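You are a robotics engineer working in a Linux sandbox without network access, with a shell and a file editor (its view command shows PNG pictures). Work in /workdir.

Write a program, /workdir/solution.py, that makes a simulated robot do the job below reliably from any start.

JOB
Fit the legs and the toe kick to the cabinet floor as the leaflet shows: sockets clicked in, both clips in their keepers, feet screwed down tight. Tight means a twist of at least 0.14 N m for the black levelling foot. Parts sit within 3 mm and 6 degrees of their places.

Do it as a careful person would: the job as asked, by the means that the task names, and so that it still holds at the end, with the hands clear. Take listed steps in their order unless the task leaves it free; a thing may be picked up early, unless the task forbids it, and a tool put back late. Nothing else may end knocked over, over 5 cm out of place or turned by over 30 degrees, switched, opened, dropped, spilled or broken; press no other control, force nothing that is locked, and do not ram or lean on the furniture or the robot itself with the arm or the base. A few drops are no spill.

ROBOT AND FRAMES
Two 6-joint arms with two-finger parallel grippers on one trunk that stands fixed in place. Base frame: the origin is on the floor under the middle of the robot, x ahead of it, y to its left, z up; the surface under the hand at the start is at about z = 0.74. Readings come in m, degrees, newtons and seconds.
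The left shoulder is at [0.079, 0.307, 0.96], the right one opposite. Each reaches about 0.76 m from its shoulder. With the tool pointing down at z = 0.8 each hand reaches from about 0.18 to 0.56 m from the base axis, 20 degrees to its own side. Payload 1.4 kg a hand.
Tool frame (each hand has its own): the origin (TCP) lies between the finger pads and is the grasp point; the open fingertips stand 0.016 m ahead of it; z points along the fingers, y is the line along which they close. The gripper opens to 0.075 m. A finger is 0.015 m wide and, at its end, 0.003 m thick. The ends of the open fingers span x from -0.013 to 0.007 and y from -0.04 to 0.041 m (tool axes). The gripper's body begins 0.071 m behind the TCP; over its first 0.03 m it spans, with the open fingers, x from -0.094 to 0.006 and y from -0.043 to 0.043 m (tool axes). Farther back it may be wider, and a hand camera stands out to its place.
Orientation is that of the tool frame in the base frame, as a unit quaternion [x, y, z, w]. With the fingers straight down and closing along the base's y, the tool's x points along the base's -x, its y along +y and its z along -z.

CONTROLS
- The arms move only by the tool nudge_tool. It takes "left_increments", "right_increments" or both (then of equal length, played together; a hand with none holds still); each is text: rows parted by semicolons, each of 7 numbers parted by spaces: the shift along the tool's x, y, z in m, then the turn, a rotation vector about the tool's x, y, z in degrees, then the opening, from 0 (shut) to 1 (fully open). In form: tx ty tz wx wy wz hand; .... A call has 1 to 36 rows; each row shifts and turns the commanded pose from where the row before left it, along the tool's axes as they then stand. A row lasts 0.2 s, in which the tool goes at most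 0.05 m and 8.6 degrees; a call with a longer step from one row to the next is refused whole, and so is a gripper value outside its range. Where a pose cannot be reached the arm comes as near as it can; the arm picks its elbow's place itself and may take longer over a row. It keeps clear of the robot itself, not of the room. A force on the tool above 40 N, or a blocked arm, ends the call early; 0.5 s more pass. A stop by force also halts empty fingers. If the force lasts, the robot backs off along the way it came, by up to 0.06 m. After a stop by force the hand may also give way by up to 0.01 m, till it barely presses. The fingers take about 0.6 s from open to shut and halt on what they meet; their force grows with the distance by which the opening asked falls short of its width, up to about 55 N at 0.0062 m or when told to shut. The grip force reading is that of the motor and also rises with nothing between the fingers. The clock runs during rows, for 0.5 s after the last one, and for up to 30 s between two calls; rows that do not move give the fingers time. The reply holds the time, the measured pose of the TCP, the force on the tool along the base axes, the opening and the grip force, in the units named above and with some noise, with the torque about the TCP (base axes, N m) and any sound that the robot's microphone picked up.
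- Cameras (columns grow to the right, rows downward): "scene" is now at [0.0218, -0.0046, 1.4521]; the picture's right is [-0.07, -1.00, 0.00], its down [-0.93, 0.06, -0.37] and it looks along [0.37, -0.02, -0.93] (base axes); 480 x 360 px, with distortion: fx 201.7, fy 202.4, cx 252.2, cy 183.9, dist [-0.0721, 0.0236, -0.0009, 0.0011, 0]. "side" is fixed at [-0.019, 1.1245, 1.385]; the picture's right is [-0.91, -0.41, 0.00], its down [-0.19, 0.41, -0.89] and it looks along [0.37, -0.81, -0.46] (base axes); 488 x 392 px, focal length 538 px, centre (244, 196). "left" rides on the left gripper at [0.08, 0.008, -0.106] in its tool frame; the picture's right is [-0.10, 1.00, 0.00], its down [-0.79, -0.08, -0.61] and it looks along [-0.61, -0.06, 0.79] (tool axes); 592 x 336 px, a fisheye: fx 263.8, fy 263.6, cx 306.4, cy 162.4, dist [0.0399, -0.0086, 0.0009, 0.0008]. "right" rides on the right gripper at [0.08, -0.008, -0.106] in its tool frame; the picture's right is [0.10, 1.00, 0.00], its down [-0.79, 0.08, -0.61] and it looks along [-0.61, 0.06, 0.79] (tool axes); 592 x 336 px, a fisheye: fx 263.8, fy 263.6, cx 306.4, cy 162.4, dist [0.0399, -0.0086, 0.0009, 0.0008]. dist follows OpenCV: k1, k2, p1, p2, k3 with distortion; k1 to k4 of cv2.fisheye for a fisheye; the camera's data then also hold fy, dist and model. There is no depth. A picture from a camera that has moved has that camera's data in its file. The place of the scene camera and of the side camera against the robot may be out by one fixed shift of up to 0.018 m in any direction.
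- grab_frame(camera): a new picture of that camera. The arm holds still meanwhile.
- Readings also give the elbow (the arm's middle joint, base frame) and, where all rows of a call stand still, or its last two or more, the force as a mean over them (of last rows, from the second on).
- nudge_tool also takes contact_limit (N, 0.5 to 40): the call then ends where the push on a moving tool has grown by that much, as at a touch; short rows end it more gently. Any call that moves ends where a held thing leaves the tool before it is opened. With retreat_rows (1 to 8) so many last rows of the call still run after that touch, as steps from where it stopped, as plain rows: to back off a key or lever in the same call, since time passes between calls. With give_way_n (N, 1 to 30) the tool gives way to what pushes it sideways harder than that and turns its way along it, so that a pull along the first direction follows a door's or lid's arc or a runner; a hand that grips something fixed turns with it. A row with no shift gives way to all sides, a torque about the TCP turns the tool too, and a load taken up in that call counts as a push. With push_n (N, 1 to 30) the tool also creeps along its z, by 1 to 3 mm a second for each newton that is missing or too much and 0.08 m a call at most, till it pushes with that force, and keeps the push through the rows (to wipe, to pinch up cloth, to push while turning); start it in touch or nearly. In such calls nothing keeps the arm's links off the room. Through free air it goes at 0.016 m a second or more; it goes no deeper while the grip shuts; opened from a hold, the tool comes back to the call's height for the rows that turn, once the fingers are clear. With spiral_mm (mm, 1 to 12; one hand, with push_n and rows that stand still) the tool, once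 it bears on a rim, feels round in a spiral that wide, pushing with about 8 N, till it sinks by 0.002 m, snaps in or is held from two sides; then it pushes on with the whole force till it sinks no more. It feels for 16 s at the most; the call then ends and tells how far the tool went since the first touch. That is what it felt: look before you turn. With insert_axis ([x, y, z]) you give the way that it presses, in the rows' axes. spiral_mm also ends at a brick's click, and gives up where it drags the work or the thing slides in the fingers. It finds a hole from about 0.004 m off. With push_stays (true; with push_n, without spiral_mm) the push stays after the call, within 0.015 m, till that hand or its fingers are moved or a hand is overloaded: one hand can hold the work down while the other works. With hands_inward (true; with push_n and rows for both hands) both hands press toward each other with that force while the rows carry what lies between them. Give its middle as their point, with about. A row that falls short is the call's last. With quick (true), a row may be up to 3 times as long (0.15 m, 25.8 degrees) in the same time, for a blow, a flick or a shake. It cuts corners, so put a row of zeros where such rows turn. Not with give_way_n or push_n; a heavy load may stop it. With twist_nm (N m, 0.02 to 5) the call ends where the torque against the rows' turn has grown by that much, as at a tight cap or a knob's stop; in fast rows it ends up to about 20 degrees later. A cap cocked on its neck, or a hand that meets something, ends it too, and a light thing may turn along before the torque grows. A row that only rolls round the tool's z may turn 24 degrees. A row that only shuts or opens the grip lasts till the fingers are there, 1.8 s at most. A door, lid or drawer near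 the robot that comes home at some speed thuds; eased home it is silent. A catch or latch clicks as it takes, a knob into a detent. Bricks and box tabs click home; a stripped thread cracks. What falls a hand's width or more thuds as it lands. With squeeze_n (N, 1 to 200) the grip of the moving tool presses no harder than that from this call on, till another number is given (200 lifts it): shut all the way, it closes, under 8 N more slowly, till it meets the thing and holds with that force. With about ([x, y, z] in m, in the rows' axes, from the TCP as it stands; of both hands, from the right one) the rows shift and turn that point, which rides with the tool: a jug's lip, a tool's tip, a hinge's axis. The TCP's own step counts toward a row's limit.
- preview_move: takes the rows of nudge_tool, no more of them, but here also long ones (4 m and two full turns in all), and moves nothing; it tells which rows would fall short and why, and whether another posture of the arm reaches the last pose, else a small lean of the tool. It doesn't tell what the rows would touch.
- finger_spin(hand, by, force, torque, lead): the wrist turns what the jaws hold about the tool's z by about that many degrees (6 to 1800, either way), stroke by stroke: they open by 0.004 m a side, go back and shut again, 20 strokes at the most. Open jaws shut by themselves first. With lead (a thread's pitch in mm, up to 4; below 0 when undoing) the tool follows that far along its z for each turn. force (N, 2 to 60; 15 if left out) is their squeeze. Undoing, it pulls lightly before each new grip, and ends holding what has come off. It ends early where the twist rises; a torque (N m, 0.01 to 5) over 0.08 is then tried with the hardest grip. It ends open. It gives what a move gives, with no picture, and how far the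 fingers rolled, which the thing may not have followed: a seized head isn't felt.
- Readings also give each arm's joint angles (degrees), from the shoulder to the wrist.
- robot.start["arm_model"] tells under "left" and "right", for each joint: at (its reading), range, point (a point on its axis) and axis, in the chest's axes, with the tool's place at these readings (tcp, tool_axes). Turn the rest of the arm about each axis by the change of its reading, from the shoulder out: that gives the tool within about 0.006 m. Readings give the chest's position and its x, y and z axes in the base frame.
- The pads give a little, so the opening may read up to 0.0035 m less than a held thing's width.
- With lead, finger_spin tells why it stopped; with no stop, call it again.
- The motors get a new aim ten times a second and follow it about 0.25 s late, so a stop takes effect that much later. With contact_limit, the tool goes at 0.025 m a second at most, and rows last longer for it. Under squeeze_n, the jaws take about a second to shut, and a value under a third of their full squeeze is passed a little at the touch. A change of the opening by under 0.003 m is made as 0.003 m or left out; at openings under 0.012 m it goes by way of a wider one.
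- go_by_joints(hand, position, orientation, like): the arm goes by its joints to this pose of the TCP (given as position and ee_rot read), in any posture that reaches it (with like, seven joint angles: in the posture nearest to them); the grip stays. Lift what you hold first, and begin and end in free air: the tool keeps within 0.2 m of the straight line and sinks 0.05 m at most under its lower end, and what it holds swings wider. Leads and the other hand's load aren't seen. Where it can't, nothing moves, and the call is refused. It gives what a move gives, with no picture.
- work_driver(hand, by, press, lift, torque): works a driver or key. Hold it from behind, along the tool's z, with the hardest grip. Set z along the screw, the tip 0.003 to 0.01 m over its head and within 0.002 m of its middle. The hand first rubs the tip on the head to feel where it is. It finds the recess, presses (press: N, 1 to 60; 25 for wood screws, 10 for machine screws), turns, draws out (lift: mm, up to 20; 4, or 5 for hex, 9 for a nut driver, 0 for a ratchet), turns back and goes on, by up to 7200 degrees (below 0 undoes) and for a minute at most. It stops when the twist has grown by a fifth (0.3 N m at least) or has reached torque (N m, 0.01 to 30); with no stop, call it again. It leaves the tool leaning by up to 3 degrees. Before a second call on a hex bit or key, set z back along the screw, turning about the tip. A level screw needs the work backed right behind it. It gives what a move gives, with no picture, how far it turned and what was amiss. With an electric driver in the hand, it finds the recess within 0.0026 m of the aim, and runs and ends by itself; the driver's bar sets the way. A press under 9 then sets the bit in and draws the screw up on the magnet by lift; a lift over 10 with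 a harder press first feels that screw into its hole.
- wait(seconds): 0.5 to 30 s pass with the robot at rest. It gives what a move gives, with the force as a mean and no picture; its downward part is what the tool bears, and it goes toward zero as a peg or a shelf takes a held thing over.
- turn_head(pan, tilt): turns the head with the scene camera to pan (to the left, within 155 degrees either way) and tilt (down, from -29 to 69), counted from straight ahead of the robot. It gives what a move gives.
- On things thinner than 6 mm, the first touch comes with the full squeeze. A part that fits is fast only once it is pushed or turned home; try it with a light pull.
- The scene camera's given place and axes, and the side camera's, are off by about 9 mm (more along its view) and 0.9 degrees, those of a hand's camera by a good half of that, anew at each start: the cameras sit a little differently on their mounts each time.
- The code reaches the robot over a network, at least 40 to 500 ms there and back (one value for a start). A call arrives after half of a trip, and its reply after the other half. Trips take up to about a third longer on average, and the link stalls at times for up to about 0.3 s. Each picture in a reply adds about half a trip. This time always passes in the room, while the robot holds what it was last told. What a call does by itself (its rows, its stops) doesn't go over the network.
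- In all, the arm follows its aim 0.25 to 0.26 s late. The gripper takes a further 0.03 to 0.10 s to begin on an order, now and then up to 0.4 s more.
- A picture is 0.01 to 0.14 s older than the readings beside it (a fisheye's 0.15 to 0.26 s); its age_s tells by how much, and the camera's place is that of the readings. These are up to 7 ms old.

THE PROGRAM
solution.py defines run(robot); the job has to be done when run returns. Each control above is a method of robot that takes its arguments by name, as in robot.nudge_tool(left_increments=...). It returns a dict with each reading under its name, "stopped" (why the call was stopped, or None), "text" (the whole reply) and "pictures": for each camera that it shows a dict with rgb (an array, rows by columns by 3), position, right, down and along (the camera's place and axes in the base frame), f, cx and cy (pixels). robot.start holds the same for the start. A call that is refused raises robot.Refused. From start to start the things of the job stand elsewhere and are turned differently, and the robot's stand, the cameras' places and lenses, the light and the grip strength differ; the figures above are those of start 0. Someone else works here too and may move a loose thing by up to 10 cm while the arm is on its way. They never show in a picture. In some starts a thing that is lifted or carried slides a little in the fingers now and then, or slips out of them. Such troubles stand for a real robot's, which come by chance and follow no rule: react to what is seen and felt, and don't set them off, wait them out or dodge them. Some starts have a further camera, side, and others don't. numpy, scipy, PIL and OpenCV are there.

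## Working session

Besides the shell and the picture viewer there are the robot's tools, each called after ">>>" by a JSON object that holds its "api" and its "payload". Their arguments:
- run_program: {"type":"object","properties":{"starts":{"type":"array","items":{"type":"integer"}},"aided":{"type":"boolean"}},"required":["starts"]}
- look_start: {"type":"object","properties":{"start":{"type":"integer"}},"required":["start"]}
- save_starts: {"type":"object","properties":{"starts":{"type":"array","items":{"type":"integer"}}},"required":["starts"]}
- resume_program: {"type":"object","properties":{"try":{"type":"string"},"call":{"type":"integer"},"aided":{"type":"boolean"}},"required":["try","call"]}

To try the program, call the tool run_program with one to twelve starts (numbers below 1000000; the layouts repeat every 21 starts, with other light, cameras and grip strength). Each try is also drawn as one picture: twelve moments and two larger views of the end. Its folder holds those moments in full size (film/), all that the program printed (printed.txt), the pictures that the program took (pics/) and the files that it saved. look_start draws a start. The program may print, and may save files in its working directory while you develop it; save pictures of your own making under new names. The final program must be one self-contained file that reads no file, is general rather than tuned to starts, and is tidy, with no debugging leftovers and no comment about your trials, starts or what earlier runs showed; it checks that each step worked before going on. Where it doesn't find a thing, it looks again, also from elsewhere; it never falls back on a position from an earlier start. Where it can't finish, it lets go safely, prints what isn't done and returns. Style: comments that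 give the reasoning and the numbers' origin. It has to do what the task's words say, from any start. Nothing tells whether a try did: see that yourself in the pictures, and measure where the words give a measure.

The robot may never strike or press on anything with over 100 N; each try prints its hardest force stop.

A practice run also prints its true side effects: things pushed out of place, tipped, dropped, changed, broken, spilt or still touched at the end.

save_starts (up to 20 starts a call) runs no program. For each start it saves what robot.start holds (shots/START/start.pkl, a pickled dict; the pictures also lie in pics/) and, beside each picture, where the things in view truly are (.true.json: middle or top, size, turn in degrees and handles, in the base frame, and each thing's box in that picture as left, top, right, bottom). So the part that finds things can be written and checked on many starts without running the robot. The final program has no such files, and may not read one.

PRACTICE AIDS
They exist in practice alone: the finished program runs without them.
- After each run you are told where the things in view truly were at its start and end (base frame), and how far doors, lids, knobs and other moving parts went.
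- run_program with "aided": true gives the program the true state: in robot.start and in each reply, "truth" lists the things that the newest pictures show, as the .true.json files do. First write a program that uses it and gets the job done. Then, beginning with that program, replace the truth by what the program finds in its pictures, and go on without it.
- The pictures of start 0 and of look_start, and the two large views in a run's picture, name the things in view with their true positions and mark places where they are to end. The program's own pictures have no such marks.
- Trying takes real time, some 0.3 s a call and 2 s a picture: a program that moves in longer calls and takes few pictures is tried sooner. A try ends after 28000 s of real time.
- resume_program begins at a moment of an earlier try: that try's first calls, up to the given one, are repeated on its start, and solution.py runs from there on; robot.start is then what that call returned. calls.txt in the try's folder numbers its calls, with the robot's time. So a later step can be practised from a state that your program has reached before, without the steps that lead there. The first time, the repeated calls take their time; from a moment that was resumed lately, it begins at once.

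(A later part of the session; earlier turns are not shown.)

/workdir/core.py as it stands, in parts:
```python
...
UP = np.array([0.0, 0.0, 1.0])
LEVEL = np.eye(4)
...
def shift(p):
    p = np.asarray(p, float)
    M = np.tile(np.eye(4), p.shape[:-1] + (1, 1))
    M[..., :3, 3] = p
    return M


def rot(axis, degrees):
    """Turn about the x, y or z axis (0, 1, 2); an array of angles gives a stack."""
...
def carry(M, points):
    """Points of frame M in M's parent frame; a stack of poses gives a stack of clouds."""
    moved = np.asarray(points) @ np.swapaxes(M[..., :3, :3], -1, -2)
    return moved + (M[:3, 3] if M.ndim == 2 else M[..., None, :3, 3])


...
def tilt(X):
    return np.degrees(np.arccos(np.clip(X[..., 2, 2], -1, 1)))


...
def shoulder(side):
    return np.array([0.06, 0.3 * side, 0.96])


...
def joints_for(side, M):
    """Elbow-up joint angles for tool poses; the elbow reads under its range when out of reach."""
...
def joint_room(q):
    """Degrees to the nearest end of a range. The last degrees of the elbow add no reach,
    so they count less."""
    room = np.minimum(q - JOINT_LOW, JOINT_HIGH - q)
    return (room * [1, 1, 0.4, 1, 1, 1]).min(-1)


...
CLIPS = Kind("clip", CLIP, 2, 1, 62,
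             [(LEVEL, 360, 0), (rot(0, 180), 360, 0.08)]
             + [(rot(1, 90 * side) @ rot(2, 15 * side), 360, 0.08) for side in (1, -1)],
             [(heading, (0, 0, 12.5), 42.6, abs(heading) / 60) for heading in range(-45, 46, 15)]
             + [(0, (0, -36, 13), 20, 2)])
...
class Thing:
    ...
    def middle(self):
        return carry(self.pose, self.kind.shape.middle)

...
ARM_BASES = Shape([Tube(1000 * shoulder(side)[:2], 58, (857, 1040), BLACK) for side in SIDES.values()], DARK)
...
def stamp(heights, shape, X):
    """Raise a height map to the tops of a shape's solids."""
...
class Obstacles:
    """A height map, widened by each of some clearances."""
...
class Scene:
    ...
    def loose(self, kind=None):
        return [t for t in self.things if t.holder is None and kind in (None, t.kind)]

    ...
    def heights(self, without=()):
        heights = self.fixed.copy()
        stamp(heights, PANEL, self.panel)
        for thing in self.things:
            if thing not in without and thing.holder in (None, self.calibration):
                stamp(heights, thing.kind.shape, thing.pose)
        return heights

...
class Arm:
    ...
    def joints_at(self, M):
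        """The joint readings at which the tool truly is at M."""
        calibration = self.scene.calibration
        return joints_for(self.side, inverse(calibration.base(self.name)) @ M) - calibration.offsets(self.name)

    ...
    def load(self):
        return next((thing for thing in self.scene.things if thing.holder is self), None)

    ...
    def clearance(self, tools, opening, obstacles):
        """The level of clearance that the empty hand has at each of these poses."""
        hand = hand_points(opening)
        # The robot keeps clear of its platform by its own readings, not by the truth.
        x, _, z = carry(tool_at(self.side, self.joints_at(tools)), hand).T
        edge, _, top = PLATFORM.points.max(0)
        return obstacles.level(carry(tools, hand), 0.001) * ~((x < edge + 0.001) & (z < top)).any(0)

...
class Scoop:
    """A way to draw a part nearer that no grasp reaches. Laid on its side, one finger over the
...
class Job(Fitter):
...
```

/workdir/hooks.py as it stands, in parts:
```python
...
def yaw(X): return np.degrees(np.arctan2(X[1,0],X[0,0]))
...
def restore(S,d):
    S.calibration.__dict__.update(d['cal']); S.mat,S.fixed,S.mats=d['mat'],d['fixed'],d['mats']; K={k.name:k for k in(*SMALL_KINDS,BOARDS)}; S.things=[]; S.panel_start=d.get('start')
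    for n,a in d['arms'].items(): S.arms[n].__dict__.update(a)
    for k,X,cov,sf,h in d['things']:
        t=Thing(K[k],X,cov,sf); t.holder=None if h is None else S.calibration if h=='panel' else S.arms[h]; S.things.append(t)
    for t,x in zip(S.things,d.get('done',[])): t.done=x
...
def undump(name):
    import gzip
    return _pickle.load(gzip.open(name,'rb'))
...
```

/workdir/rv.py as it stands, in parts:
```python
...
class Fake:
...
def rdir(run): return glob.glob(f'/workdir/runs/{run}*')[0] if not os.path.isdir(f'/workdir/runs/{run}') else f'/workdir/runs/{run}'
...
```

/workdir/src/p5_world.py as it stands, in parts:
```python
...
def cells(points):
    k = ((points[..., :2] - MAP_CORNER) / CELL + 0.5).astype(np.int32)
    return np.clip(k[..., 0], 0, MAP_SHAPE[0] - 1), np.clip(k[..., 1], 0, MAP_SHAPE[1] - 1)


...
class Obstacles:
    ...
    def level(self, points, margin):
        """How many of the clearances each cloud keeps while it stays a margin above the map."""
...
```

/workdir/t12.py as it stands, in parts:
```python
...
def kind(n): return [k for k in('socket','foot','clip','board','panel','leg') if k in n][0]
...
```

```bash
cd /workdir && sed -n 331,630p src/p9_job.py
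```

```text
        self.push_home(leg, self.enter(leg, seat, (0,)), 9)
        self.let_go(leg, self.calibration)

    def fit_board(self, seat):
        """Nothing guides the board, so it is put down by sight, measured, and set again until
        its keepers stand under the tongues' places; these have 1.5 mm of play."""
        aim = seat
        for _ in range(8):
            board = self.in_seat(BOARDS, seat)
            again = board is None and self.place_board(aim)
            board = self.in_seat(BOARDS, seat)
            self.measure_board(board)
            errors = carry(board.X, KEEPERS) - carry(seat, KEEPERS)
            # Along the board a clip can make up for more by turning, and a fitted one proves it right.
            limits = [[0.0027] * 2 if self.in_seat(CLIPS, X) else [0.0017, 0.0012] for X in self.seats(CLIPS)]
            if (np.abs(errors[:, :2]) < limits).all():
                return
            if again and norm(errors).max() < 0.005:
                # About half of an error comes back each time.
                aim = aim @ twist(untwist(inverse(seat) @ board.X) * [-0.5, -0.5, 0, 0, 0, -0.5])
            board.hand_to(None)
        raise Trouble("the toe kick does not come to stand in its place")

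    def place_board(self, seat):
        """True if the board was near its place already, and so has only been shifted."""
        near = any(gap(t.pose, self.panel @ seat)[0] < 0.02 and gap(t.pose, self.panel @ seat)[1] < 6
                   for t in self.loose(BOARDS))
        if near:
            # Lifted only a little, it may even have a clip in a keeper.
            move = self.approach(lambda: self.plan(BOARDS, self.panel @ seat))
            self.grasp(move, 0.008)
        board = move.thing if near else self.bring(BOARDS, seat)
        for clip in self.things:
            clip.done &= clip.kind is not CLIPS
        self.line_up(board, seat, 0.005 if near else 0.008, 0.002)
        self.line_up(board, seat, 0.005, 0.0005, 0.2)
        self.lower(board, 0.02)
        self.let_go(board, self.calibration)
        return near

    def fit_clip(self, seat):
        """Slide the ring down its leg; if the tongue lands on the keeper's rim, turn a little."""
        board, clip = self.in_seat(BOARDS, self.seats(BOARDS)[0]), self.bring(CLIPS, seat)
        x, y, _ = min(carry(inverse(seat) @ board.X, KEEPERS), key=norm)
        arm, goal = clip.holder, self.enter(clip, seat @ rot(2, np.clip(np.degrees(x / -y), -2, 2)), (2.5,))
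        # Only a board that has stayed in its place has the tongue in its keeper.
        board.done = False
        arm.work(clip.tip, [(shift(h * UP) @ goal, -UP) for h in (0.045, 0.035, 0.025, 0.017)], rest=0)
        for turn in (0, 2, -2, 4, -4):
            turned = goal @ clip.X @ rot(2, turn) @ inverse(clip.X)
            arm.work(clip.tip, [(shift(h * UP) @ turned, -f * UP)
                                for h, f in ((0.015, 0), (0.011, 1), (0.008, 1), (0.005, 1), (0.002, 2), (0, 3))], rest=2)
            if -arm.off(goal, clip.tip)[2] < 0.004:
                return self.let_go(clip, self.calibration)
            arm.work(clip.tip, [(shift(h * UP) @ turned, 0 * UP) for h in (0.01, 0.016)])
        raise Trouble("the clip's tongue does not go into its keeper")

    def fit_foot(self, seat):
        """Stand the stud in the leg, where it sinks 5 mm before it meets the thread."""
        foot = self.bring(FEET, seat)
        self.enter(foot, seat, (2.5,), 0.005)
        foot.holder.send([shift(0.001 * UP) @ foot.holder.aim])
        self.let_go(foot, self.calibration)
        foot.X = seat @ shift((FEET.stroke - 0.005) * UP)

    # -- screwing

    def screw_down(self, foot, seat):
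        """Turn the foot down stroke by stroke, with the arm and grasp that sweep farthest."""
        obstacles = Obstacles(self.heights([foot]))
        sweep = min((Sweep(arm, seat, grasp, obstacles) for arm in self.arms.values()
                     for grasp in FEET.grasps[tilt(FEET.grasps) > 125]), key=lambda sweep: sweep.cost)
        arm, first, height = sweep.arm, sweep.headings[0], (foot.X - seat)[2, 3]
        if len(sweep.headings) < 3:
            raise Trouble("no hand can turn the foot")
        arm.travel(sweep.pose(first, 0.04), FULL_OPENING)
        view = self.picture(arm.name)
        if not self.measure(foot, view) or norm((foot.X - seat)[:2, 3]) > 0.006:
            self.check(foot, seat @ shift(height * UP), 0.006, 12)
        arm.settle(sweep.pose(first, height + 0.018), sweep.tip, 0.002, 2, tries=2)
        unseen = 360
        for _ in range(int(2400 / np.ptp(sweep.headings))):
            arm.settle(sweep.pose(first, height), sweep.tip, tries=3)
            if unseen > 180:
                # A look now and then tells whether the thread draws the foot down as it should.
                height, unseen = self.foot_height(foot, sweep, height), 0
                arm.settle(sweep.pose(first, height), sweep.tip, tries=2)
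            arm.anchor(sweep.pose(first, height))
            tight, now, height = self.stroke(sweep, height)
            if tight:
                height = self.foot_height(foot, sweep, height)
                self.withdraw(arm)
                if height > 0.0025:
                    raise Trouble("the foot jams before it is down")
                return
            arm.work(sweep.tip, [(sweep.pose(p, height), 0 * UP) for p in sweep.way(now, first)])
            unseen += first - now
        raise Trouble("the foot does not come tight")

    def foot_height(self, foot, sweep, expected):
        """How far the foot stands above its seat, seen from between the open fingers."""
        foot.X, foot.cov = sweep.seat @ shift(expected * UP), spread((1.5, 1.5, 0.5), (0.5, 0.5, 0))
        self.measure(foot, self.picture(sweep.arm.name))
        return max(0, (foot.X - sweep.seat)[2, 3])

    def stroke(self, sweep, height):
        """Grip, turn and open. Whether the foot came tight, and the heading and height reached."""
        arm, first, now = sweep.arm, sweep.headings[0], sweep.headings[0]

        def sunk(heading):
            return max(0, height - (first - heading) / 360 * PITCH)

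        def turn(headings, push, **options):
            return arm.work(sweep.tip, [(sweep.pose(p, sunk(p)), -push * UP) for p in headings], **options)

        def tighten():
            """Against the thread's end each further degree adds about 0.1 N m."""
            for more in np.arange(1.5, 14, 1.5):
                turn([now - more], 1, rest=2, squeeze_n=28)
                if arm.torque[2] > TIGHT and arm.send([], rest=3) and arm.torque[2] > TIGHT:
                    return True
            return False

        # The thread ends abruptly. The pads, squeezing 14 N, slip at about 0.5 N m and so spare
        # it; the stop on twist, which friction can also set off, keeps the slipping short.
        arm.send([], 0, rest=2, squeeze_n=14)
        tight = False
        for limit in (0.07, 0.14, 0.25):
            if abs(arm.width - FEET.widths[0]) > 0.005:
                break
            stopped = turn(sweep.way(now, sweep.headings[-1]), 2, twist_nm=limit)["short"]
            now = sweep.reached()
            tight = (stopped or arm.torque[2] > 0.2) and tighten()
            now = sweep.reached()
            if tight or not stopped:
                break
            arm.send([], rest=1, squeeze_n=14)
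        # The fingers open while they still twist, so that nothing turns the foot back.
        arm.send([], ROUND_THE_FOOT, rest=3)
        return tight, now, sunk(now)

    # -- checking

    def in_seat(self, kind, seat):
        return next((thing for thing in self.things if thing.kind is kind and thing.holder is self.calibration
                     and norm((thing.X - seat)[:2, 3]) < 0.04), None)

    def measure(self, thing, view):
        """Measure a fitted part against the panel."""
        return self.see_panel(view) and self.see(view, thing, spread(1, 1), spread(4, 6), least=0.45)

    def check(self, thing, seat, within, degrees):
        """See that a part is in its place; if it is not, it counts as loose again."""
        def pictures():
            # The hand that has just let go sees it from above, unless the board is in the way.
            for arm in self.arms.values():
                if norm(arm.pose[:3, 3] - thing.middle) < 0.1 and thing.kind is not CLIPS:
                    yield self.picture(arm.name)
            yield from self.views(thing.middle, 0.09, thing)

        seen = 0
        for view in pictures():
            if self.measure(thing, view):
                X = min(inverse(seat) @ thing.X @ thing.kind.alike, key=lambda X: gap(X, LEVEL)[1])
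                angle = tilt(X) if thing.kind is FEET else gap(X, LEVEL)[1]
                if norm(carry(X, thing.kind.shape.middle) - thing.kind.shape.middle) < within and angle < degrees:
                    return
                seen += 1
        thing.hand_to(None)
        if not seen:
            self.things.remove(thing)
        raise Trouble(f"the {thing.kind.name} is not in its place")

    def measure_board(self, board):
        """Look at both ends of the board."""
        for end in mm((-130, -80, 30), (130, -80, 30)):
            if not any(self.see_standing(view, board) for view in self.views(carry(self.panel, end), 0.1, count=2)):
                self.things.remove(board)
                raise Trouble("the toe kick is not where it was put")


# --------------------------------------------------------------------------------------- job

class Job(Fitter):
    def open_steps(self):
        """The seats whose part is not yet fitted and checked, in the leaflet's order. Far seats
        come first, as the hand has to lean over the near ones to reach them."""
        return [(kind, seat) for kind in LEAFLET_ORDER
                for seat in sorted(self.seats(kind), key=lambda X: -(self.panel @ X)[0, 3])
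                if not getattr(self.in_seat(kind, seat), "done", False)]

    def prepare(self):
        self.inspect()
        self.search(self.missing)
        self.gather()

    def make_reachable(self):
        """Fingers can only hold the toe kick upright, and so they reach less far than for the rest."""
        for _ in range(3):
            way = self.panel_way()
            if way is None:
                return
            self.draw_panel(way)

    def restore_panel(self):
        """Put the panel back; it stops 15 mm short, as the leaflet may stand right behind."""
        for _ in range(3):
            way = (self.panel_start - self.panel)[:3, 3] * [1, 1, 0]
            if way[0] < 0.03:
                return
            self.push_panel(way - 0.015 * unit(way))
        raise Trouble("the panel does not go back to its place")

    def step(self, kind, seat):
        # The panel lies loose and creeps a little under each push.
        self.calibration.loosen_panel(0.5, 0.1)
        if kind is LEGS and not any(thing.kind is LEGS and thing.done for thing in self.things):
            self.make_reachable()
        if kind is BOARDS or self.in_seat(kind, seat) is None:
            {SOCKETS: self.fit_socket, LEGS: self.fit_leg, BOARDS: self.fit_board,
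             CLIPS: self.fit_clip, FEET: self.fit_foot}[kind](seat)
        thing = self.in_seat(kind, seat)
        if kind is FEET:
            self.screw_down(thing, seat)
        elif kind is not BOARDS:
            # The job allows 3 mm and 6 degrees. A socket that has clicked can be nowhere else.
            self.check(thing, seat, *((0.005, 8) if kind is SOCKETS else (0.0027, 5.5)))
        thing.done = True

    def recover(self):
        """Open empty hands before they move, and take stock before a held part is put down."""
        for arm in self.arms.values():
            if arm.load is None and not arm.opening:
                arm.send([], max(arm.width + GAPE, 0.04), rest=3)
        self.look_round()
        for arm in self.arms.values():
            if arm.load:
                self.set_down(self.plan_aside(arm.load))

    def attempt(self, action, *arguments):
        """Whether an action goes through. Whatever stops it, the hands must stay in control."""
        try:
            action(*arguments)
            return True
        except Exception as trouble:
            self.note(trouble)
            return False

    def note(self, trouble):
        print(f"Setback: {trouble}.")
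        for arm in self.arms.values():
            if not arm.parked:
                arm.mishaps.append(arm.pose)

    def work(self):
        """Go on with the first open step; after a mishap take stock and try again."""
        self.panel_start = self.panel
        setbacks, fewest, in_order = 0, np.inf, self.attempt(self.prepare)
        while self.open_steps() and setbacks < 10:
            setbacks += 1
            if len(self.open_steps()) < fewest:
                setbacks, fewest = 0, len(self.open_steps())
                for arm in self.arms.values():
                    arm.mishaps.clear()
            in_order = (in_order or self.attempt(self.recover)) and self.attempt(self.step, *self.open_steps()[0])
        if not self.open_steps() and not any(self.attempt(self.restore_panel) for _ in range(2)):
            print("Not done: the panel lies nearer to the robot than it did.")

    def clear_away(self, arm):
        """What is still held is stood on whatever lies under it, never dropped."""
        if arm.load:
            self.lower(arm.load, 0.3)
            self.let_go(arm.load, None)
        elif not arm.parked:
            arm.send([], max(arm.width, arm.opening, 0.064), rest=3)
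            arm.send([shift(0.03 * UP) @ arm.read_pose])
        arm.park()

    def finish(self):
        if any(arm.load for arm in self.arms.values()):
            self.attempt(self.recover)
        for arm in self.arms.values():
            if not any(self.attempt(self.clear_away, arm) for _ in range(3)):
                print(f"Not done: the {arm.name} hand is not back at the robot's side.")
        for kind, seat in self.open_steps():
            print(f"Not done: the {kind.name} at {np.round(seat[:2, 3], 3)} m from the panel's middle.")


def run(robot):
    job = Job(robot)
    # What the head does not make out straight ahead, it may when turned.
    if not any(job.attempt(job.begin, pan) for pan in (0, 15, -15)):
        print("Not done: anything, as the table could not be made out.")
        return
    job.work()
    job.finish()
```

```bash
cd /workdir && cat src/p6_arm.py src/p7_survey.py; cat tp.py
```

```text
# -------------------------------------------------------------------------------------- arms

# N m per radian, from the joints' deflection under known loads.
STIFFNESS = np.array([330, 330, 370, 13.5, 13, 8])


class Arm:
    """One arm. Aim is the pose last commanded and read_pose the one that the motors tell;
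    pose is where the tool truly is, as far as the calibration knows."""

    def __init__(self, name, scene):
        self.name, self.side, self.scene = name, SIDES[name], scene
        self.read(scene.robot.start)
        self.aim, self.opening, self.lead = self.read_pose, FULL_OPENING, np.zeros(6)
        self.mount = inverse(self.read_pose) @ camera_pose(scene.robot.start["pictures"][name])
        self.load_width, self.load_as_taken, self.mishaps = 0, LEVEL, []

    def read(self, reply):
        def value(key):
            return np.array(reply[f"{self.name}_{key}"], float)

        self.read_pose = shift(value("position"))
        self.read_pose[:3, :3] = Rotation.from_quat(value("ee_rot")).as_matrix()
        q, s = value("joint angles"), self.side
        self.joints = np.array([-s * q[0], q[1], q[3], q[4], s * (q[5] - 90), s * q[6]])
        self.width, self.force = float(value("gripper_width")), value("force")
        self.torque = value("ft_torque")

    @property
    def pose(self):
        return self.scene.calibration.correction(self.name, self.joints) @ self.read_pose

    def joints_at(self, M):
        """The joint readings at which the tool truly is at M."""
        calibration = self.scene.calibration
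        return joints_for(self.side, inverse(calibration.base(self.name)) @ M) - calibration.offsets(self.name)

    def pose_at(self, q):
        calibration = self.scene.calibration
        return calibration.base(self.name) @ tool_at(self.side, q + calibration.offsets(self.name))

    def call(self, control, **arguments):
        reply = getattr(self.scene.robot, control)(**arguments)
        for arm in self.scene.arms.values():
            arm.read(reply)
        self.scene.snapped |= "snap" in reply["text"]
        return reply

    def send(self, aims, opening=None, rest=0, **options):
        """Command these poses in turn, then some rows of rest. The reply's "short" tells
        whether the call ended early."""
        self.opening = self.opening if opening is None else min(opening, FULL_OPENING)
        steps, last = [], self.aim
        for aim in aims:
            distance, angle = gap(last, aim)
            # A row may go 0.05 m and 8.6 degrees.
            for pose in between(last, aim, 1 + int(max(distance / 0.04, angle / 8))):
                steps.append(untwist(inverse(last) @ pose))
                last = pose
        steps += [np.zeros(6)] * rest
        for k in range(0, len(steps), 36):
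            rows = "; ".join("%.5f %.5f %.5f %.3f %.3f %.3f %.4f"
                             % (*d[:3], *np.degrees(d[3:]), self.opening / FULL_OPENING)
                             for d in steps[k:k + 36])
            reply = self.call("nudge_tool", **{self.name + "_increments": rows}, **options)
            reply["short"] = bool(reply["stopped"]) or "out of reach" in reply["text"]
            if reply["short"]:
                last = self.read_pose
                break
        self.aim = last
        thing = self.load
        if thing and not self.opening and (self.width < self.load_width - 0.008 or "left the tool" in reply["text"]):
            self.scene.things.remove(thing)
            self.scene.last_loss = self.pose[:3, 3]
            raise Trouble(f"the {thing.kind.name} slipped out of the fingers")
        return reply

    def as_read(self, M):
        return inverse(self.scene.calibration.correction(self.name, self.joints_at(M))) @ M

    def follow(self, poses, opening=None, rest=1):
        """Go through true poses in free air."""
        reply = self.send([self.as_read(M) for M in poses], opening, rest)
        if reply["short"]:
            raise Trouble(f"the {self.name} arm was stopped on its way: {reply['stopped'] or 'out of reach'}")

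    def off(self, goal, point):
        """What is missing to a goal: the shift of a point of the tool, and the turn (base axes)."""
        pose = self.pose
        return np.r_[carry(goal, point) - carry(pose, point), untwist(goal @ inverse(pose))[3:]]

    def nudged(self, motion, point):
        """The aim after such a motion."""
        centre = carry(self.aim, point)
        return shift(centre) @ twist(motion) @ shift(-centre) @ self.aim

    def settle(self, goal, point=PAD, within=0.001, degrees=1.0, tries=6):
        """Friction leaves the tool millimetres from its aim: move the aim until it is there.
        Each try backs off by more than every joint's friction and comes again the same way,
        so that the friction is the same each time."""
        for _ in range(tries):
            off = self.off(goal, point)
            if norm(off[:2]) < within and abs(off[2]) < 0.0015 and np.degrees(norm(off[3:])) < degrees:
                return
            aim = self.nudged(off, point)
            away = tool_at(self.side, joints_for(self.side, shift(0.007 * UP) @ aim) + [0.5, 0, 0, 0, -1.4, 1.5])
            if self.send([away, away, *between(away, aim, 2)], rest=1)["short"]:
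                return

    def anchor(self, pose):
        """Note how far the aim has to lead, against friction and weight, to be at this true pose."""
        self.lead = joints_for(self.side, self.aim) - self.joints_at(pose)

    def bent(self, pose, point, force, torque=(0, 0, 0)):
        """The aim at which the soft joints, held at a true pose, exert a force at a point of the
        tool and a torque (base axes)."""
        q = self.joints_at(pose)
        bend = jacobian(self.side, q, point).T @ np.r_[force, torque] / STIFFNESS
        return tool_at(self.side, q + self.lead + np.degrees(bend))

    def work(self, point, moves, opening=None, rest=1, **options):
        """Go through true poses, each with the loads that the tool is to exert there."""
        return self.send([self.bent(pose, point, *loads) for pose, *loads in moves], opening, rest, **options)

    # -- finding a way

    @property
    def load(self):
        return next((thing for thing in self.scene.things if thing.holder is self), None)

    def points(self, opening):
        """Points of the hand and of what it holds, in the tool frame."""
        if self.load is None:
            return hand_points(opening)
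        return np.vstack([hand_points(self.width), carry(self.load.X, self.load.kind.points)])

    def clearance(self, tools, opening, obstacles):
        """The level of clearance that the empty hand has at each of these poses."""
        hand = hand_points(opening)
        # The robot keeps clear of its platform by its own readings, not by the truth.
        x, _, z = carry(tool_at(self.side, self.joints_at(tools)), hand).T
        edge, _, top = PLATFORM.points.max(0)
        return obstacles.level(carry(tools, hand), 0.001) * ~((x < edge + 0.001) & (z < top)).any(0)

    def route(self, goal, opening):
        """A way up and out of the present pose, across by the joints, and down to the goal."""
        obstacles = Obstacles(self.scene.heights())
        points = np.vstack([self.points(opening), self.points(self.opening)])

        def ways_out(M):
            outward = unit((M[:3, 3] - shoulder(self.side)) * [1, 1, 0])
            for up, out in itertools.product((0, 0.025, 0.05, 0.08, 0.12, 0.17, 0.23),
                                             (0, -0.04, -0.09, -0.15, 0.04, 0.09)):
                way = np.array(between(M, shift(up * UP + out * outward) @ M, 6 if up or out else 1))
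                q = self.joints_at(way)
                # Straight up nothing can be in the way.
                if joint_room(q).min() > min(1, joint_room(self.joints_at(M)) - 0.01) and (
                        not out or obstacles.level(carry(way, points), 0.004).min() >= 2):
                    yield up + 1.5 * abs(out), list(way), q[-1]

        pairs = sorted(itertools.product(ways_out(self.pose), list(ways_out(goal))),
                       key=lambda pair: pair[0][0] + pair[1][0])
        for margin, level in ((0.025, 5), (0.012, 3)):
            for (_, up, first), (_, down, last) in pairs:
                across = self.pose_at(np.linspace(first, last, 3 + int(np.abs(last - first).max() / 2)))
                if obstacles.level(carry(across, points), margin).min() >= level:
                    return thinned([self.pose, *up, *across, *down[::-1], goal])
        raise Trouble(f"no free way for the {self.name} hand")

    def travel(self, goal, opening=None):
        """Go to a pose in free air; the other arm gets out of the way first."""
        for other in self.scene.arms.values():
            if other is not self and gap(goal, self.home)[0] > 0.01:
                other.park()
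        opening = self.opening if opening is None else opening
        self.follow(self.route(goal, opening), opening, rest=2)

    @property
    def home(self):
        """Beside the robot, out of the head camera's view of the table."""
        return hand_pose((0.16, 0.52 * self.side, 1.0), 60 * self.side, 0)

    @property
    def parked(self):
        return gap(self.pose, self.home)[0] < 0.04

    def park(self):
        if not self.parked:
            self.travel(self.home)

    def view_points(self, point, distance, obstacles):
        """Poses at which the tool points at a place from a distance, with their costs and rolls.
        That puts the place into the half of the picture that the fingers leave free."""
        headings, pitches, nearer = (a.ravel() for a in np.meshgrid(
            np.arange(-180, 180, 15), np.arange(-20, 61, 10), (0, 0.05, 0.1, 0.16)))
        poses = hand_pose(point, headings, pitches) @ shift(np.outer(distance + nearer, -UP))
        q = self.joints_at(poses)
        cost = (pitches / 40) ** 2 + 12 * nearer + np.abs(q[:, 4]) / 60 + np.abs(q[:, 5]) / 200
        fit = np.flatnonzero(joint_room(q) > 6)
        fit = fit[obstacles.level(carry(poses[fit], self.points(FULL_OPENING)), 0.03) == 5]
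        return poses[fit], cost[fit], q[fit, 5]


def thinned(poses):
    """As few of the poses as keep the steps within a row's length; corners stay."""
    kept = [poses[0]]
    for before, pose, after in zip(poses, poses[1:], poses[2:]):
        distance, angle = gap(kept[-1], after)
        so_far, on = pose[:3, 3] - kept[-1][:3, 3], after[:3, 3] - pose[:3, 3]
        if distance > 0.035 or angle > 7.5 or (min(norm(so_far), norm(on)) > 0.001
                                               and unit(so_far) @ unit(on) < 0.8):
            kept.append(pose)
    return kept[1:] + [poses[-1]]


# ------------------------------------------------------------------------------------ survey

class Survey(Scene):
    """The scene together with the arms that go and look at it."""

    def __init__(self, robot):
        super().__init__(robot)
        self.arms = {name: Arm(name, self) for name in SIDES}

    def views(self, point, distance, thing=None, count=3):
        """Hand pictures of a place, each from another side, the best first. If a thing is
        given, from where the others hide little of it."""
        obstacles, choices, eyes = Obstacles(self.heights()), [], []
        for arm in self.arms.values():
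            poses, costs, _ = arm.view_points(point, distance, obstacles)
            for k in np.argsort(costs)[:40 * (arm.load is None)]:
                eye = carry(poses[k], CAMERA_PLACE)
                hidden = 0 if thing is None else 1 - self.unhidden(shift(eye), thing, self.standing([thing])).mean()
                choices.append((costs[k] + 6 * hidden + 0.6 * arm.parked, eye, arm, poses[k]))
        for _, eye, arm, pose in sorted(choices, key=lambda choice: choice[0]):
            if count and all(norm(eye - used) > 0.08 for used in eyes):
                eyes.append(eye)
                try:
                    arm.travel(pose, FULL_OPENING)
                except Trouble:
                    if len(eyes) > 3:
                        raise
                    continue
                count -= 1
                view = self.picture(arm.name)
                self.see_panel(view)
                yield view

    def overview(self):
        for arm in self.arms.values():
            arm.park()
        return self.picture("scene")

    def begin(self, pan):
        self.calibration, self.things = Calibration(), []
        # The hands start well above the table and go outward and back from there.
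        for arm in self.arms.values():
            ends = joints_for(arm.side, np.array([arm.aim, arm.home]))
            arm.follow(thinned(tool_at(arm.side, np.linspace(*ends, 30))))
        self.robot.turn_head(pan=pan, tilt=62)
        view = self.picture("scene")
        self.see_platform(view)
        self.map_mat(view)
        self.find_panel(view)
        self.map_fixtures(view)
        for arm in self.arms.values():
            self.calibrate(arm)
        # Now that the hands have placed the panel, the head's picture can be placed by it.
        view.pose = self.calibration.camera(view)
        self.map_mat(view)
        self.find(view, (BOARDS,), 2)
        self.find(view, SMALL_KINDS, 2)
        self.map_fixtures(view)

    def calibrate(self, arm):
        """Views of the panel with the wrist turned three ways sort out the joints' errors."""
        for roll in (0, 70, -70):
            poses, costs, rolls = arm.view_points(self.panel[:3, 3] + mm(-30, 60 * arm.side, 0), 0.19,
                                                  Obstacles(self.heights()))
            arm.travel(poses[np.argmin(costs + np.abs(rolls - roll) / 15)])
            view = self.picture(arm.name)
            self.see_fingers(view)
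            self.see_panel(view)

    def inspect(self):
        """Take a closer look at what only the head has seen, from the right to the left."""
        for _ in range(14):
            rough = [t for t in self.loose() if t.seen_from > 0.6 and t.kind is not BOARDS]
            if not rough:
                return
            thing = min(rough, key=lambda t: t.middle[1])
            near = [t.middle for t in rough if norm(t.middle - thing.middle) < 0.16]
            for view in self.views(np.mean(near, 0), 0.16, count=1):
                self.review(view)
            thing.seen_from = min(thing.seen_from, 0.59)

    def look_round(self):
        """See from the head what has changed on the table."""
        view = self.overview()
        if not self.see_panel(view):
            self.find_panel(view)
            self.inspect_panel()
        self.things = [t for t in self.things if t.holder is not None or not self.has_left(view, t)]
        if BOARDS in self.missing():
            self.find(view, (BOARDS,), 2)
        self.find(view, SMALL_KINDS, 2)
        self.inspect()

    def inspect_panel(self):
        for _ in self.views(self.panel[:3, 3], 0.19, count=2):
            pass

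    def search(self, wanting):
        """Go over the table with the hand cameras for as long as some kinds are wanting."""
        places = [p for p in grid((220, 660), (-480, 480), (750, 750), 240) if self.mat[cells(p)]]
        for point in [self.last_loss] + sorted(places, key=lambda p: norm(p - self.last_loss)):
            for view in self.views(point, 0.14, count=1) if wanting() else ():
                self.review(view)
                if BOARDS in wanting():
                    self.find(view, (BOARDS,), 0.6)
from rv import *
import rv; rv.log=lambda *a:None
import time
def hp(M,arm):
    q=arm.joints_at(M); return 'lean%.0f room%.0f roll%.0f'%(180-tilt(M),joint_room(q),q[5])
for run in sys.argv[1:]:
    S=Job(Fake()); restore(S,undump(rdir(run)+'/survey.gz')); print('=====',run,S.panel[:2,3]*1000,yaw(S.panel))
    for a in S.arms.values(): a.joints=joints_for(a.side,a.home); a.read_pose=a.home
    stamp(S.fixed,ARM_BASES,LEVEL)
    def aside(t):
        t0=time.time(); m=S.plan_aside(t)
        if isinstance(m,Scoop): print('aside SCOOP',t.kind.name,np.round(t.middle*1000),m.cost,hp(m.pick,m.arm),m.drag[:3,3]*1000); t.put(m.drag@t.pose)
        else: print('aside',t.kind.name,np.round(t.middle*1000),m.arm.name,'c%.1f w%d'%(m.cost,t.kind.costs[m.index[1]]),hp(m.pick,m.arm),'->',hp(m.place,m.arm),np.round(m.target[:2,3]*1000),'y%.0f %.1fs'%(yaw(m.target),time.time()-t0)); t.put(m.target)
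    S.put_aside=aside
    class Stop(Exception): pass
    def park(): raise Stop
    for a in S.arms.values(): a.park=park
    try: S.gather()
    except Trouble as e: print('FAIL gather',e)
    for kind in (SOCKETS,LEGS,BOARDS,CLIPS,FEET):
        if kind is LEGS and S.panel_way() is not None:
            way=S.panel_way(); print('aside: WAY',way*1000)
            try: rv.checkpoint=lambda *a:None; S.draw_panel(way)
            except Stop: S.calibration.panel=shift(way)@S.calibration.panel
            except Trouble as e: print('FAIL draw',e)
        for seat in sorted(S.seats(kind),key=lambda X:-(S.panel@X)[0,3]):
            out=[];t0=time.time()
            for _ in range(6):
                try: m=S.plan(kind,S.panel@seat)
                except Trouble as e:
                    out.append('FAIL '+str(e))
                    if S.loose(kind): t=S.loose(kind)[0]; out.append(str(t.middle*1000)); t.put(S.panel@seat); t.hand_to(S.calibration)
                    break
                if isinstance(m,Scoop):
                    out.append('SCOOP %s c%.1f w%.0f %s %s'%(np.round(m.thing.middle*1000),m.cost,m.width*1000,hp(m.pick,m.arm),m.drag[:3,3]*1000)); m.thing.put(m.drag@m.thing.pose); continue
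                out.append('%s c%.1f w%d %s -> %s%s'%(m.arm.name[0],m.cost,kind.costs[m.index[1]],hp(m.pick,m.arm),hp(m.place,m.arm),'' if m.final else ' at %s'%np.round(m.target[:2,3]*100).astype(int)))
                m.thing.put(m.target)
                if m.final: m.thing.hand_to(S.calibration); break
            if len(out)>1 or m.cost>11 or os.environ.get('V'): print(kind.name,np.round((S.panel@seat)[:2,3]*100).astype(int),' | '.join(out),'%.1fs'%(time.time()-t0))
```

```bash
cd /workdir && cat rv.py mv.py g.sh ed.py; cat > t41.py <<'E'
from rv import *
import rv; rv.log=lambda *a:None
S=Job(Fake()); restore(S,undump(rdir('038_start14')+'/survey.gz'))
for a in S.arms.values(): a.joints=joints_for(a.side,a.home); a.read_pose=a.home
stamp(S.fixed,ARM_BASES,LEVEL)
for t in S.things: print(t.kind.name,np.round(t.middle*1000),'%.0f %.0f %.2f'%(yaw(t.pose),tilt(t.pose),t.seen_from))
for u in json.load(open('shots/14/pics/000_scene.true.json'))['things']: print(u['name'],u['centre'],u.get('yaw'),u.get('size'))
t=max(S.loose(CLIPS),key=lambda t:t.middle[0])
arm=S.arms['left']; x,y,_=t.middle-shoulder(1); ob=Obstacles(S.heights([t]))
print(np.hypot(x,y))
for h in np.arange(-40,41,10):
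  for lean in (50,55,60,65,70,75):
    out=[]
    for roll in (90,-90):
        s=Scoop(arm,t,np.degrees(np.arctan2(y,x))+h,lean,roll,ob)
        out.append('%5.1f %5.1f %5.1f cl%d'%(s.cost,joint_room(arm.joints_at(s.pick)),joint_room(arm.joints_at(s.hover)),arm.clearance((shift(0.002*UP)@s.pick)[None],s.width,ob)[0]))
    print(h,lean,' | '.join(out))
E
python3 t41.py 2>&1 | tail -100
```

```text
# replay helper: scene + view of picture n of a run
import sys,os,glob
os.environ['OMP_NUM_THREADS']='1'
from mont import mont
_src=open('/workdir/core.py').read(); _h=open('/workdir/hooks.py').read()
_h=_h.replace("_LOG=open('log.txt','w',buffering=1)","import sys; _LOG=sys.stdout").replace("_ST=int(_os.getcwd().split('start')[-1].split('_')[0])","_ST=0")
_h=_h.replace("@wrap(Scene,'picture')\n","")
exec(compile(_src,'core.py','exec')); exec(compile(_h,'hooks.py','exec'))
class Fake:
    start={f'{n}_{k}':v for n in SIDES for k,v in(('position',[0,0,0]),('ee_rot',[0,0,0,1]),('joint angles',[0]*7),('gripper_width',0),('ft_torque',[0]*3),('force',[0]*3))}
    start['pictures']={n:dict(right=[1,0,0],down=[0,1,0],along=[0,0,1],position=[0,0,0]) for n in SIDES}
    def grab_frame(s,camera): return {'pictures':{camera:s.pic}}
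def rdir(run): return glob.glob(f'/workdir/runs/{run}*')[0] if not os.path.isdir(f'/workdir/runs/{run}') else f'/workdir/runs/{run}'
def replay(run,n,cls=None):
    d=undump(rdir(run)+'/v%03d.gz'%n); f=Fake(); f.pic=d['pic']; S=(cls or globals().get("Job",Planner))(f); restore(S,d['state'])
    if os.path.exists(rdir(run)+'/survey.gz'):
        s=undump(rdir(run)+'/survey.gz'); S.mat,S.fixed=s['mat'],s['fixed']
    for a in S.arms.values(): a.call=lambda *a,**k:None; a.mount=inverse(a.read_pose)@camera_pose(d['pic'])
    S.calibration.moved=lambda *a:None
    Dev.truth=d['truth']; Dev.scene=S
    return S,S.picture(d['name'])
def label(im,t): cv2.putText(im,str(t),(4,16),0,0.55,(0,255,255),2); return im
if __name__=='__main__':
    run=sys.argv[1]; ims=[]; s=float(os.environ.get('S',1.3)); raw=os.environ.get('RAW')
    for n in sys.argv[2:]:
        S,v=replay(run,int(n))
        if not raw and v.name in SIDES:
            log=lambda *a:None
            S.see_panel(v)
            for t in S.things:
                if t.holder is S.arms[v.name]: S.see(v,t,spread(2,3))
        im=draw(v,[] if raw=='2' else S.bodies(v),s)
        if os.environ.get('CROP'):
            x,y,w,h=[int(float(a)*s) for a in os.environ['CROP'].split(',')]; im=np.ascontiguousarray(im[y:y+h,x:x+w])
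        ims.append(label(im,n))
    cv2.imwrite('/workdir/tmp/a.png',mont(ims,int(os.environ.get('C',2))))
# mv.py run:n run:n ... overlay of the stored state (no refit)
from rv import *
ims=[]; s=float(os.environ.get('S',1.3))
for a in sys.argv[1:]:
    run,n=a.split(':'); S,v=replay(run,int(n)); im=draw(v,[] if os.environ.get('RAW') else S.bodies(v),s)
    if os.environ.get('CROP'):
        x,y,w,h=[int(float(a)*s) for a in os.environ['CROP'].split(',')]; im=np.ascontiguousarray(im[y:y+h,x:x+w])
    ims.append(label(im,a))
cv2.imwrite('/workdir/tmp/a.png',mont(ims,int(os.environ.get('C',2))))
#!/bin/bash
# g.sh [run] [pattern]: marked lines of the newest (or given) run
r=${1:-$(ls runs | sort | tail -1)}
for d in runs/$r*; do echo "== $d"; grep -E "${2:->>|call [0-9]+ [nfw]|Trace|Error|Trouble|CHECK}" $d/log.txt | sed 's/  */ /g; s/\[ /[/g; s/ \]/]/g' | cut -c1-${W:-200} | tail -${N:-150}; done
import glob
def sub(a,b,n=1):
    fs=[f for f in glob.glob('/workdir/src/p*.py') if a in open(f).read()]
    assert len(fs)==1,(fs,a)
    s=open(fs[0]).read(); assert n==0 or s.count(a)==n,(s.count(a),a); open(fs[0],'w').write(s.replace(a,b))
def cut(a,b,new):
    """replace from the start of a up to (not including) b"""
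    fs=[f for f in glob.glob('/workdir/src/p*.py') if a in open(f).read()]
    assert len(fs)==1,(fs,a)
    s=open(fs[0]).read(); i=s.index(a); j=len(s) if b is None else s.index(b,i+1); open(fs[0],'w').write(s[:i]+new+s[j:])
toe kick [320. 112. 783.] -84 0 0.43
foot [382. 354. 758.] 26 45 0.59
socket [ 556. -393.  758.] 94 0 0.33
socket [ 593. -259.  761.] 94 2 0.38
clip [ 697. -262.  751.] 128 0 0.37
leg [ 488. -346.  783.] 53 0 0.41
socket [ 406. -328.  760.] 144 1 0.35
socket [ 782. -166.  755.] -2 0 0.28
leg [ 312. -148.  778.] 15 0 0.31
leg [598. 422. 782.] -3 0 0.36
leg [624. 345. 781.] 18 0 0.37
foot [554. 566. 761.] -0 0 0.40
foot [529. 365. 760.] 0 0 0.32
foot [407. 573. 760.] -0 0 0.36
clip [809. 366. 748.] 73 0 0.28
Traceback (most recent call last):
  File "/workdir/t41.py", line 7, in <module>
    for u in json.load(open('shots/14/pics/000_scene.true.json'))['things']: print(u['name'],u['centre'],u.get('yaw'),u.get('size'))
             ^^^^
NameError: name 'json' is not defined. Did you forget to import 'json'?
```

```bash
cd /workdir && sed -i 's/^from rv import \*/from rv import *\nimport json/' t41.py && python3 t41.py 2>&1 | tail -75; ls shots/14/pics; ls runs/038_start14 | head -50
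```

```text
foot [554. 566. 761.] -0 0 0.40
foot [529. 365. 760.] 0 0 0.32
foot [407. 573. 760.] -0 0 0.36
clip [809. 366. 748.] 73 0 0.28
cabinet floor panel [0.525, 0.102, 0.749] 85.0 [0.38, 0.24, 0.018]
grey cabinet leg [0.599, 0.424, 0.779] -3.0 [0.032, 0.032, 0.078]
grey cabinet leg [0.626, 0.346, 0.779] -67.0 [0.032, 0.032, 0.078]
grey cabinet leg [0.312, -0.148, 0.779] 110.0 [0.032, 0.032, 0.078]
grey cabinet leg [0.49, -0.349, 0.779] 51.0 [0.032, 0.032, 0.078]
blue toe kick clip [0.804, 0.373, 0.75] 98.0 [0.042, 0.064, 0.02]
blue toe kick clip [0.697, -0.261, 0.75] 129.0 [0.042, 0.064, 0.02]
brown toe kick board [0.319, 0.113, 0.782] -84.0 [0.38, 0.028, 0.085]
black leg socket [0.406, -0.33, 0.756] -36.0 [0.07, 0.044, 0.033]
black levelling foot [0.387, 0.352, 0.755] 163.0 [0.048, 0.048, 0.031]
black leg socket [0.781, -0.167, 0.756] -1.0 [0.07, 0.044, 0.033]
black levelling foot [0.557, 0.572, 0.755] 68.0 [0.048, 0.048, 0.031]
black leg socket [0.556, -0.393, 0.756] 94.0 [0.07, 0.044, 0.033]
black levelling foot [0.532, 0.367, 0.755] -141.0 [0.048, 0.048, 0.031]
black leg socket [0.595, -0.258, 0.758] 94.0 [0.07, 0.044, 0.033]
black levelling foot [0.406, 0.578, 0.755] 65.0 [0.048, 0.048, 0.031]
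0.7518455175033528
-40 50   inf  -8.4  -7.9 cl3 |   inf -21.4 -17.0 cl4
-40 55   inf  -6.3  -5.9 cl3 |   inf -19.1 -14.3 cl0
-40 60   inf  -4.6  -3.2 cl0 |   inf -17.3 -12.1 cl0
-40 65   inf   1.5   0.2 cl0 |   inf -15.8 -10.3 cl0
-40 70   inf   4.5   4.4 cl0 |   inf -14.7  -8.8 cl0
-40 75   inf   5.5   9.4 cl0 |   inf -14.1  -7.9 cl0
-30 50   inf  -5.6   3.4 cl2 |   inf -15.6 -10.1 cl4
-30 55   inf   1.4   5.2 cl0 |   inf -13.2  -7.3 cl2
-30 60   inf   6.5   7.4 cl0 |   inf -11.3  -5.0 cl0
-30 65   inf   9.2  10.0 cl0 |   inf  -9.8   2.5 cl0
-30 70   inf  10.6  13.0 cl0 |   inf  -8.9   6.1 cl0
-30 75   inf  11.2  16.5 cl0 |   inf  -8.4   7.6 cl0
-20 50   inf  -4.1  13.2 cl3 |   inf -10.9  -4.7 cl4
-20 55   inf   6.0  14.6 cl2 |   inf  -8.6   6.0 cl4
-20 60   inf   9.8  16.0 cl0 |   inf  -6.5  10.9 cl3
-20 65   inf  12.0  17.7 cl0 |   inf  -5.1  13.6 cl0
-20 70   inf  13.2  19.5 cl0 |   inf  -4.2  15.3 cl0
-20 75   inf  13.7  21.6 cl0 |   inf  -1.1  16.1 cl0
-10 50   inf  -4.1  13.8 cl2 |   inf  -7.6   8.0 cl4
-10 55   inf   6.6  17.8 cl3 |   inf  -5.0  13.2 cl4
-10 60   inf  10.2  20.5 cl0 |   inf   2.2  16.4 cl3
-10 65   inf  12.3  22.4 cl0 |   inf   6.2  18.6 cl0
-10 70   inf  13.6  23.6 cl0 |   inf   8.2  20.0 cl0
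-10 75   inf  14.1  24.2 cl0 |   inf   8.9  20.7 cl0
0 50   inf  -5.0  12.7 cl0 |   inf  -5.2  12.4 cl4
0 55   inf   4.2  16.8 cl0 |   inf   3.7  16.6 cl4
0 60   inf   8.5  19.6 cl0 |   inf   8.2  19.4 cl0
0 65   inf  11.0  21.6 cl0 |   inf  10.7  21.5 cl0
0 70   inf  12.4  22.9 cl0 |   inf  12.1  22.7 cl0
0 75   inf  12.9  23.5 cl0 |   inf  12.7  23.3 cl0
10 50   inf  -7.2   8.8 cl0 |   inf  -4.0  14.0 cl4
10 55   inf  -4.9  13.5 cl0 |   inf   6.3  17.7 cl4
10 60   inf   3.0  16.7 cl0 |   inf  10.0  20.4 cl0
10 65   inf   6.9  19.0 cl0 |   inf  12.4  22.4 cl1
10 70   inf   8.7  20.3 cl0 |   inf  13.6  23.6 cl0
10 75   inf   9.4  21.0 cl0 |   inf  14.1  24.2 cl0
20 50   inf -10.6  -4.4 cl0 |   inf  -4.1  13.0 cl2
20 55   inf  -8.1   7.2 cl0 |   inf   6.4  14.1 cl0
20 60   inf  -6.2  11.5 cl0 |   inf   9.9  15.5 cl0
20 65   inf  -4.8  14.1 cl0 |   inf  12.1  17.1 cl0
20 70   inf  -1.5  15.8 cl0 |   inf  13.3  18.8 cl0
20 75   inf   1.0  16.6 cl0 |   inf  13.8  20.8 cl0
30 50   inf -15.1  -9.6 cl0 |   inf  -5.4   3.1 cl0
30 55   inf -12.7  -6.7 cl0 |   inf   2.2   4.8 cl0
30 60   inf -10.8  -4.4 cl0 |   inf   7.0   7.0 cl0
30 65   inf  -9.3   4.3 cl0 |   inf   9.6   9.5 cl0
30 70   inf  -8.4   7.4 cl0 |   inf  11.0  12.5 cl0
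30 75   inf  -7.9   8.7 cl0 |   inf  11.5  15.8 cl0
40 50   inf -20.9 -16.3 cl0 |   inf  -8.1  -8.0 cl0
40 55   inf -18.6 -13.6 cl0 |   inf  -6.0  -6.0 cl0
40 60   inf -16.6 -11.3 cl0 |   inf  -4.2  -3.4 cl0
40 65   inf -15.1  -9.5 cl0 |   inf   2.7  -0.0 cl0
40 70   inf -14.1  -8.1 cl0 |   inf   5.4   4.1 cl0
40 75   inf -13.5  -7.2 cl0 |   inf   6.3   9.0 cl0
000_left.json
000_left.png
000_left.true.json
000_right.json
000_right.png
000_right.true.json
000_scene.json
000_scene.png
000_scene.true.json
000_side.json
000_side.png
000_side.true.json
calls.txt
cp_49.gz
film
film.png
log.txt
pics
printed.txt
solution.py
survey.gz
v001.gz
v002.gz
v003.gz
v004.gz
v005.gz
v006.gz
v007.gz
v008.gz
v009.gz
v010.gz
v011.gz
v012.gz
v013.gz
v014.gz
v015.gz
```

```bash
cd /workdir && sed -n '/^class Obstacles/,/^class /p' src/p5_world.py; cat > t41.py <<'E'
from rv import *
import rv; rv.log=lambda *a:None
S=Job(Fake()); restore(S,undump(rdir('038_start14')+'/survey.gz'))
for a in S.arms.values(): a.joints=joints_for(a.side,a.home); a.read_pose=a.home
stamp(S.fixed,ARM_BASES,LEVEL)
t=max(S.loose(CLIPS),key=lambda t:t.middle[0])
arm=S.arms['left']; x,y,_=t.middle-shoulder(1); H=S.heights([t]); ob=Obstacles(H)
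for h,lean,roll in ((-10,55,90),(-10,60,-90),(0,55,-90),(10,55,-90)):
    hd=np.degrees(np.arctan2(y,x))+h
    s=Scoop(arm,t,hd,lean,roll,ob)
    outward=rot(2,hd)[:3,0]
    drags = shift(np.outer(np.arange(0, 0.105, 0.01), -outward))
    print(h,arm.clearance(shift(0.002 * UP) @ drags @ s.pick, s.width, ob), ob.level(carry(drags, carry(t.pose,t.kind.points)), -0.006))
im=cv2.applyColorMap(np.clip((H-0.73)*2500,0,255).astype('uint8'),cv2.COLORMAP_JET)
i,j=cells(carry(t.pose,t.kind.points)); im[i,j]=255
cv2.imwrite('tmp/a.png',cv2.resize(im[::-1,::-1],None,fx=2,fy=2,interpolation=cv2.INTER_NEAREST)); print(im.shape)
E
python3 t41.py 2>&1 | tail -75
```

```text
class Obstacles:
    """A height map, widened by each of some clearances."""

    CLEARANCES = (0.002, 0.004, 0.008, 0.014, 0.022)

    def __init__(self, heights):
        self.maps = []
        for step in np.diff((0,) + self.CLEARANCES):
            heights = cv2.dilate(heights, disc(round(step / CELL)))
            self.maps.append(heights)

    def level(self, points, margin):
        """How many of the clearances each cloud keeps while it stays a margin above the map."""
        rows, columns = cells(points)
        flat, z = rows * MAP_SHAPE[1] + columns, points[..., 2] - margin
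        level, alive = np.zeros(len(points), int), np.arange(len(points))
        for heights in self.maps:
            alive = alive[(z[alive] > heights.ravel()[flat[alive]]).all(-1)]
            level[alive] += 1
        return level


# ------------------------------------------------------------------------------------- scene

class Scene:
-10 [3 0 0 0 0 1 0 0 0 0 0] [0 0 0 2 3 3 4 4 5 5 5]
-10 [3 0 0 0 0 0 0 0 0 0 0] [0 0 0 2 3 3 4 4 5 5 5]
0 [4 3 1 0 0 0 0 0 0 0 0] [0 0 0 0 0 2 2 2 3 3 3]
10 [4 2 0 0 0 0 0 0 0 0 0] [0 0 0 0 0 0 0 0 0 0 0]
(575, 850, 3)
```

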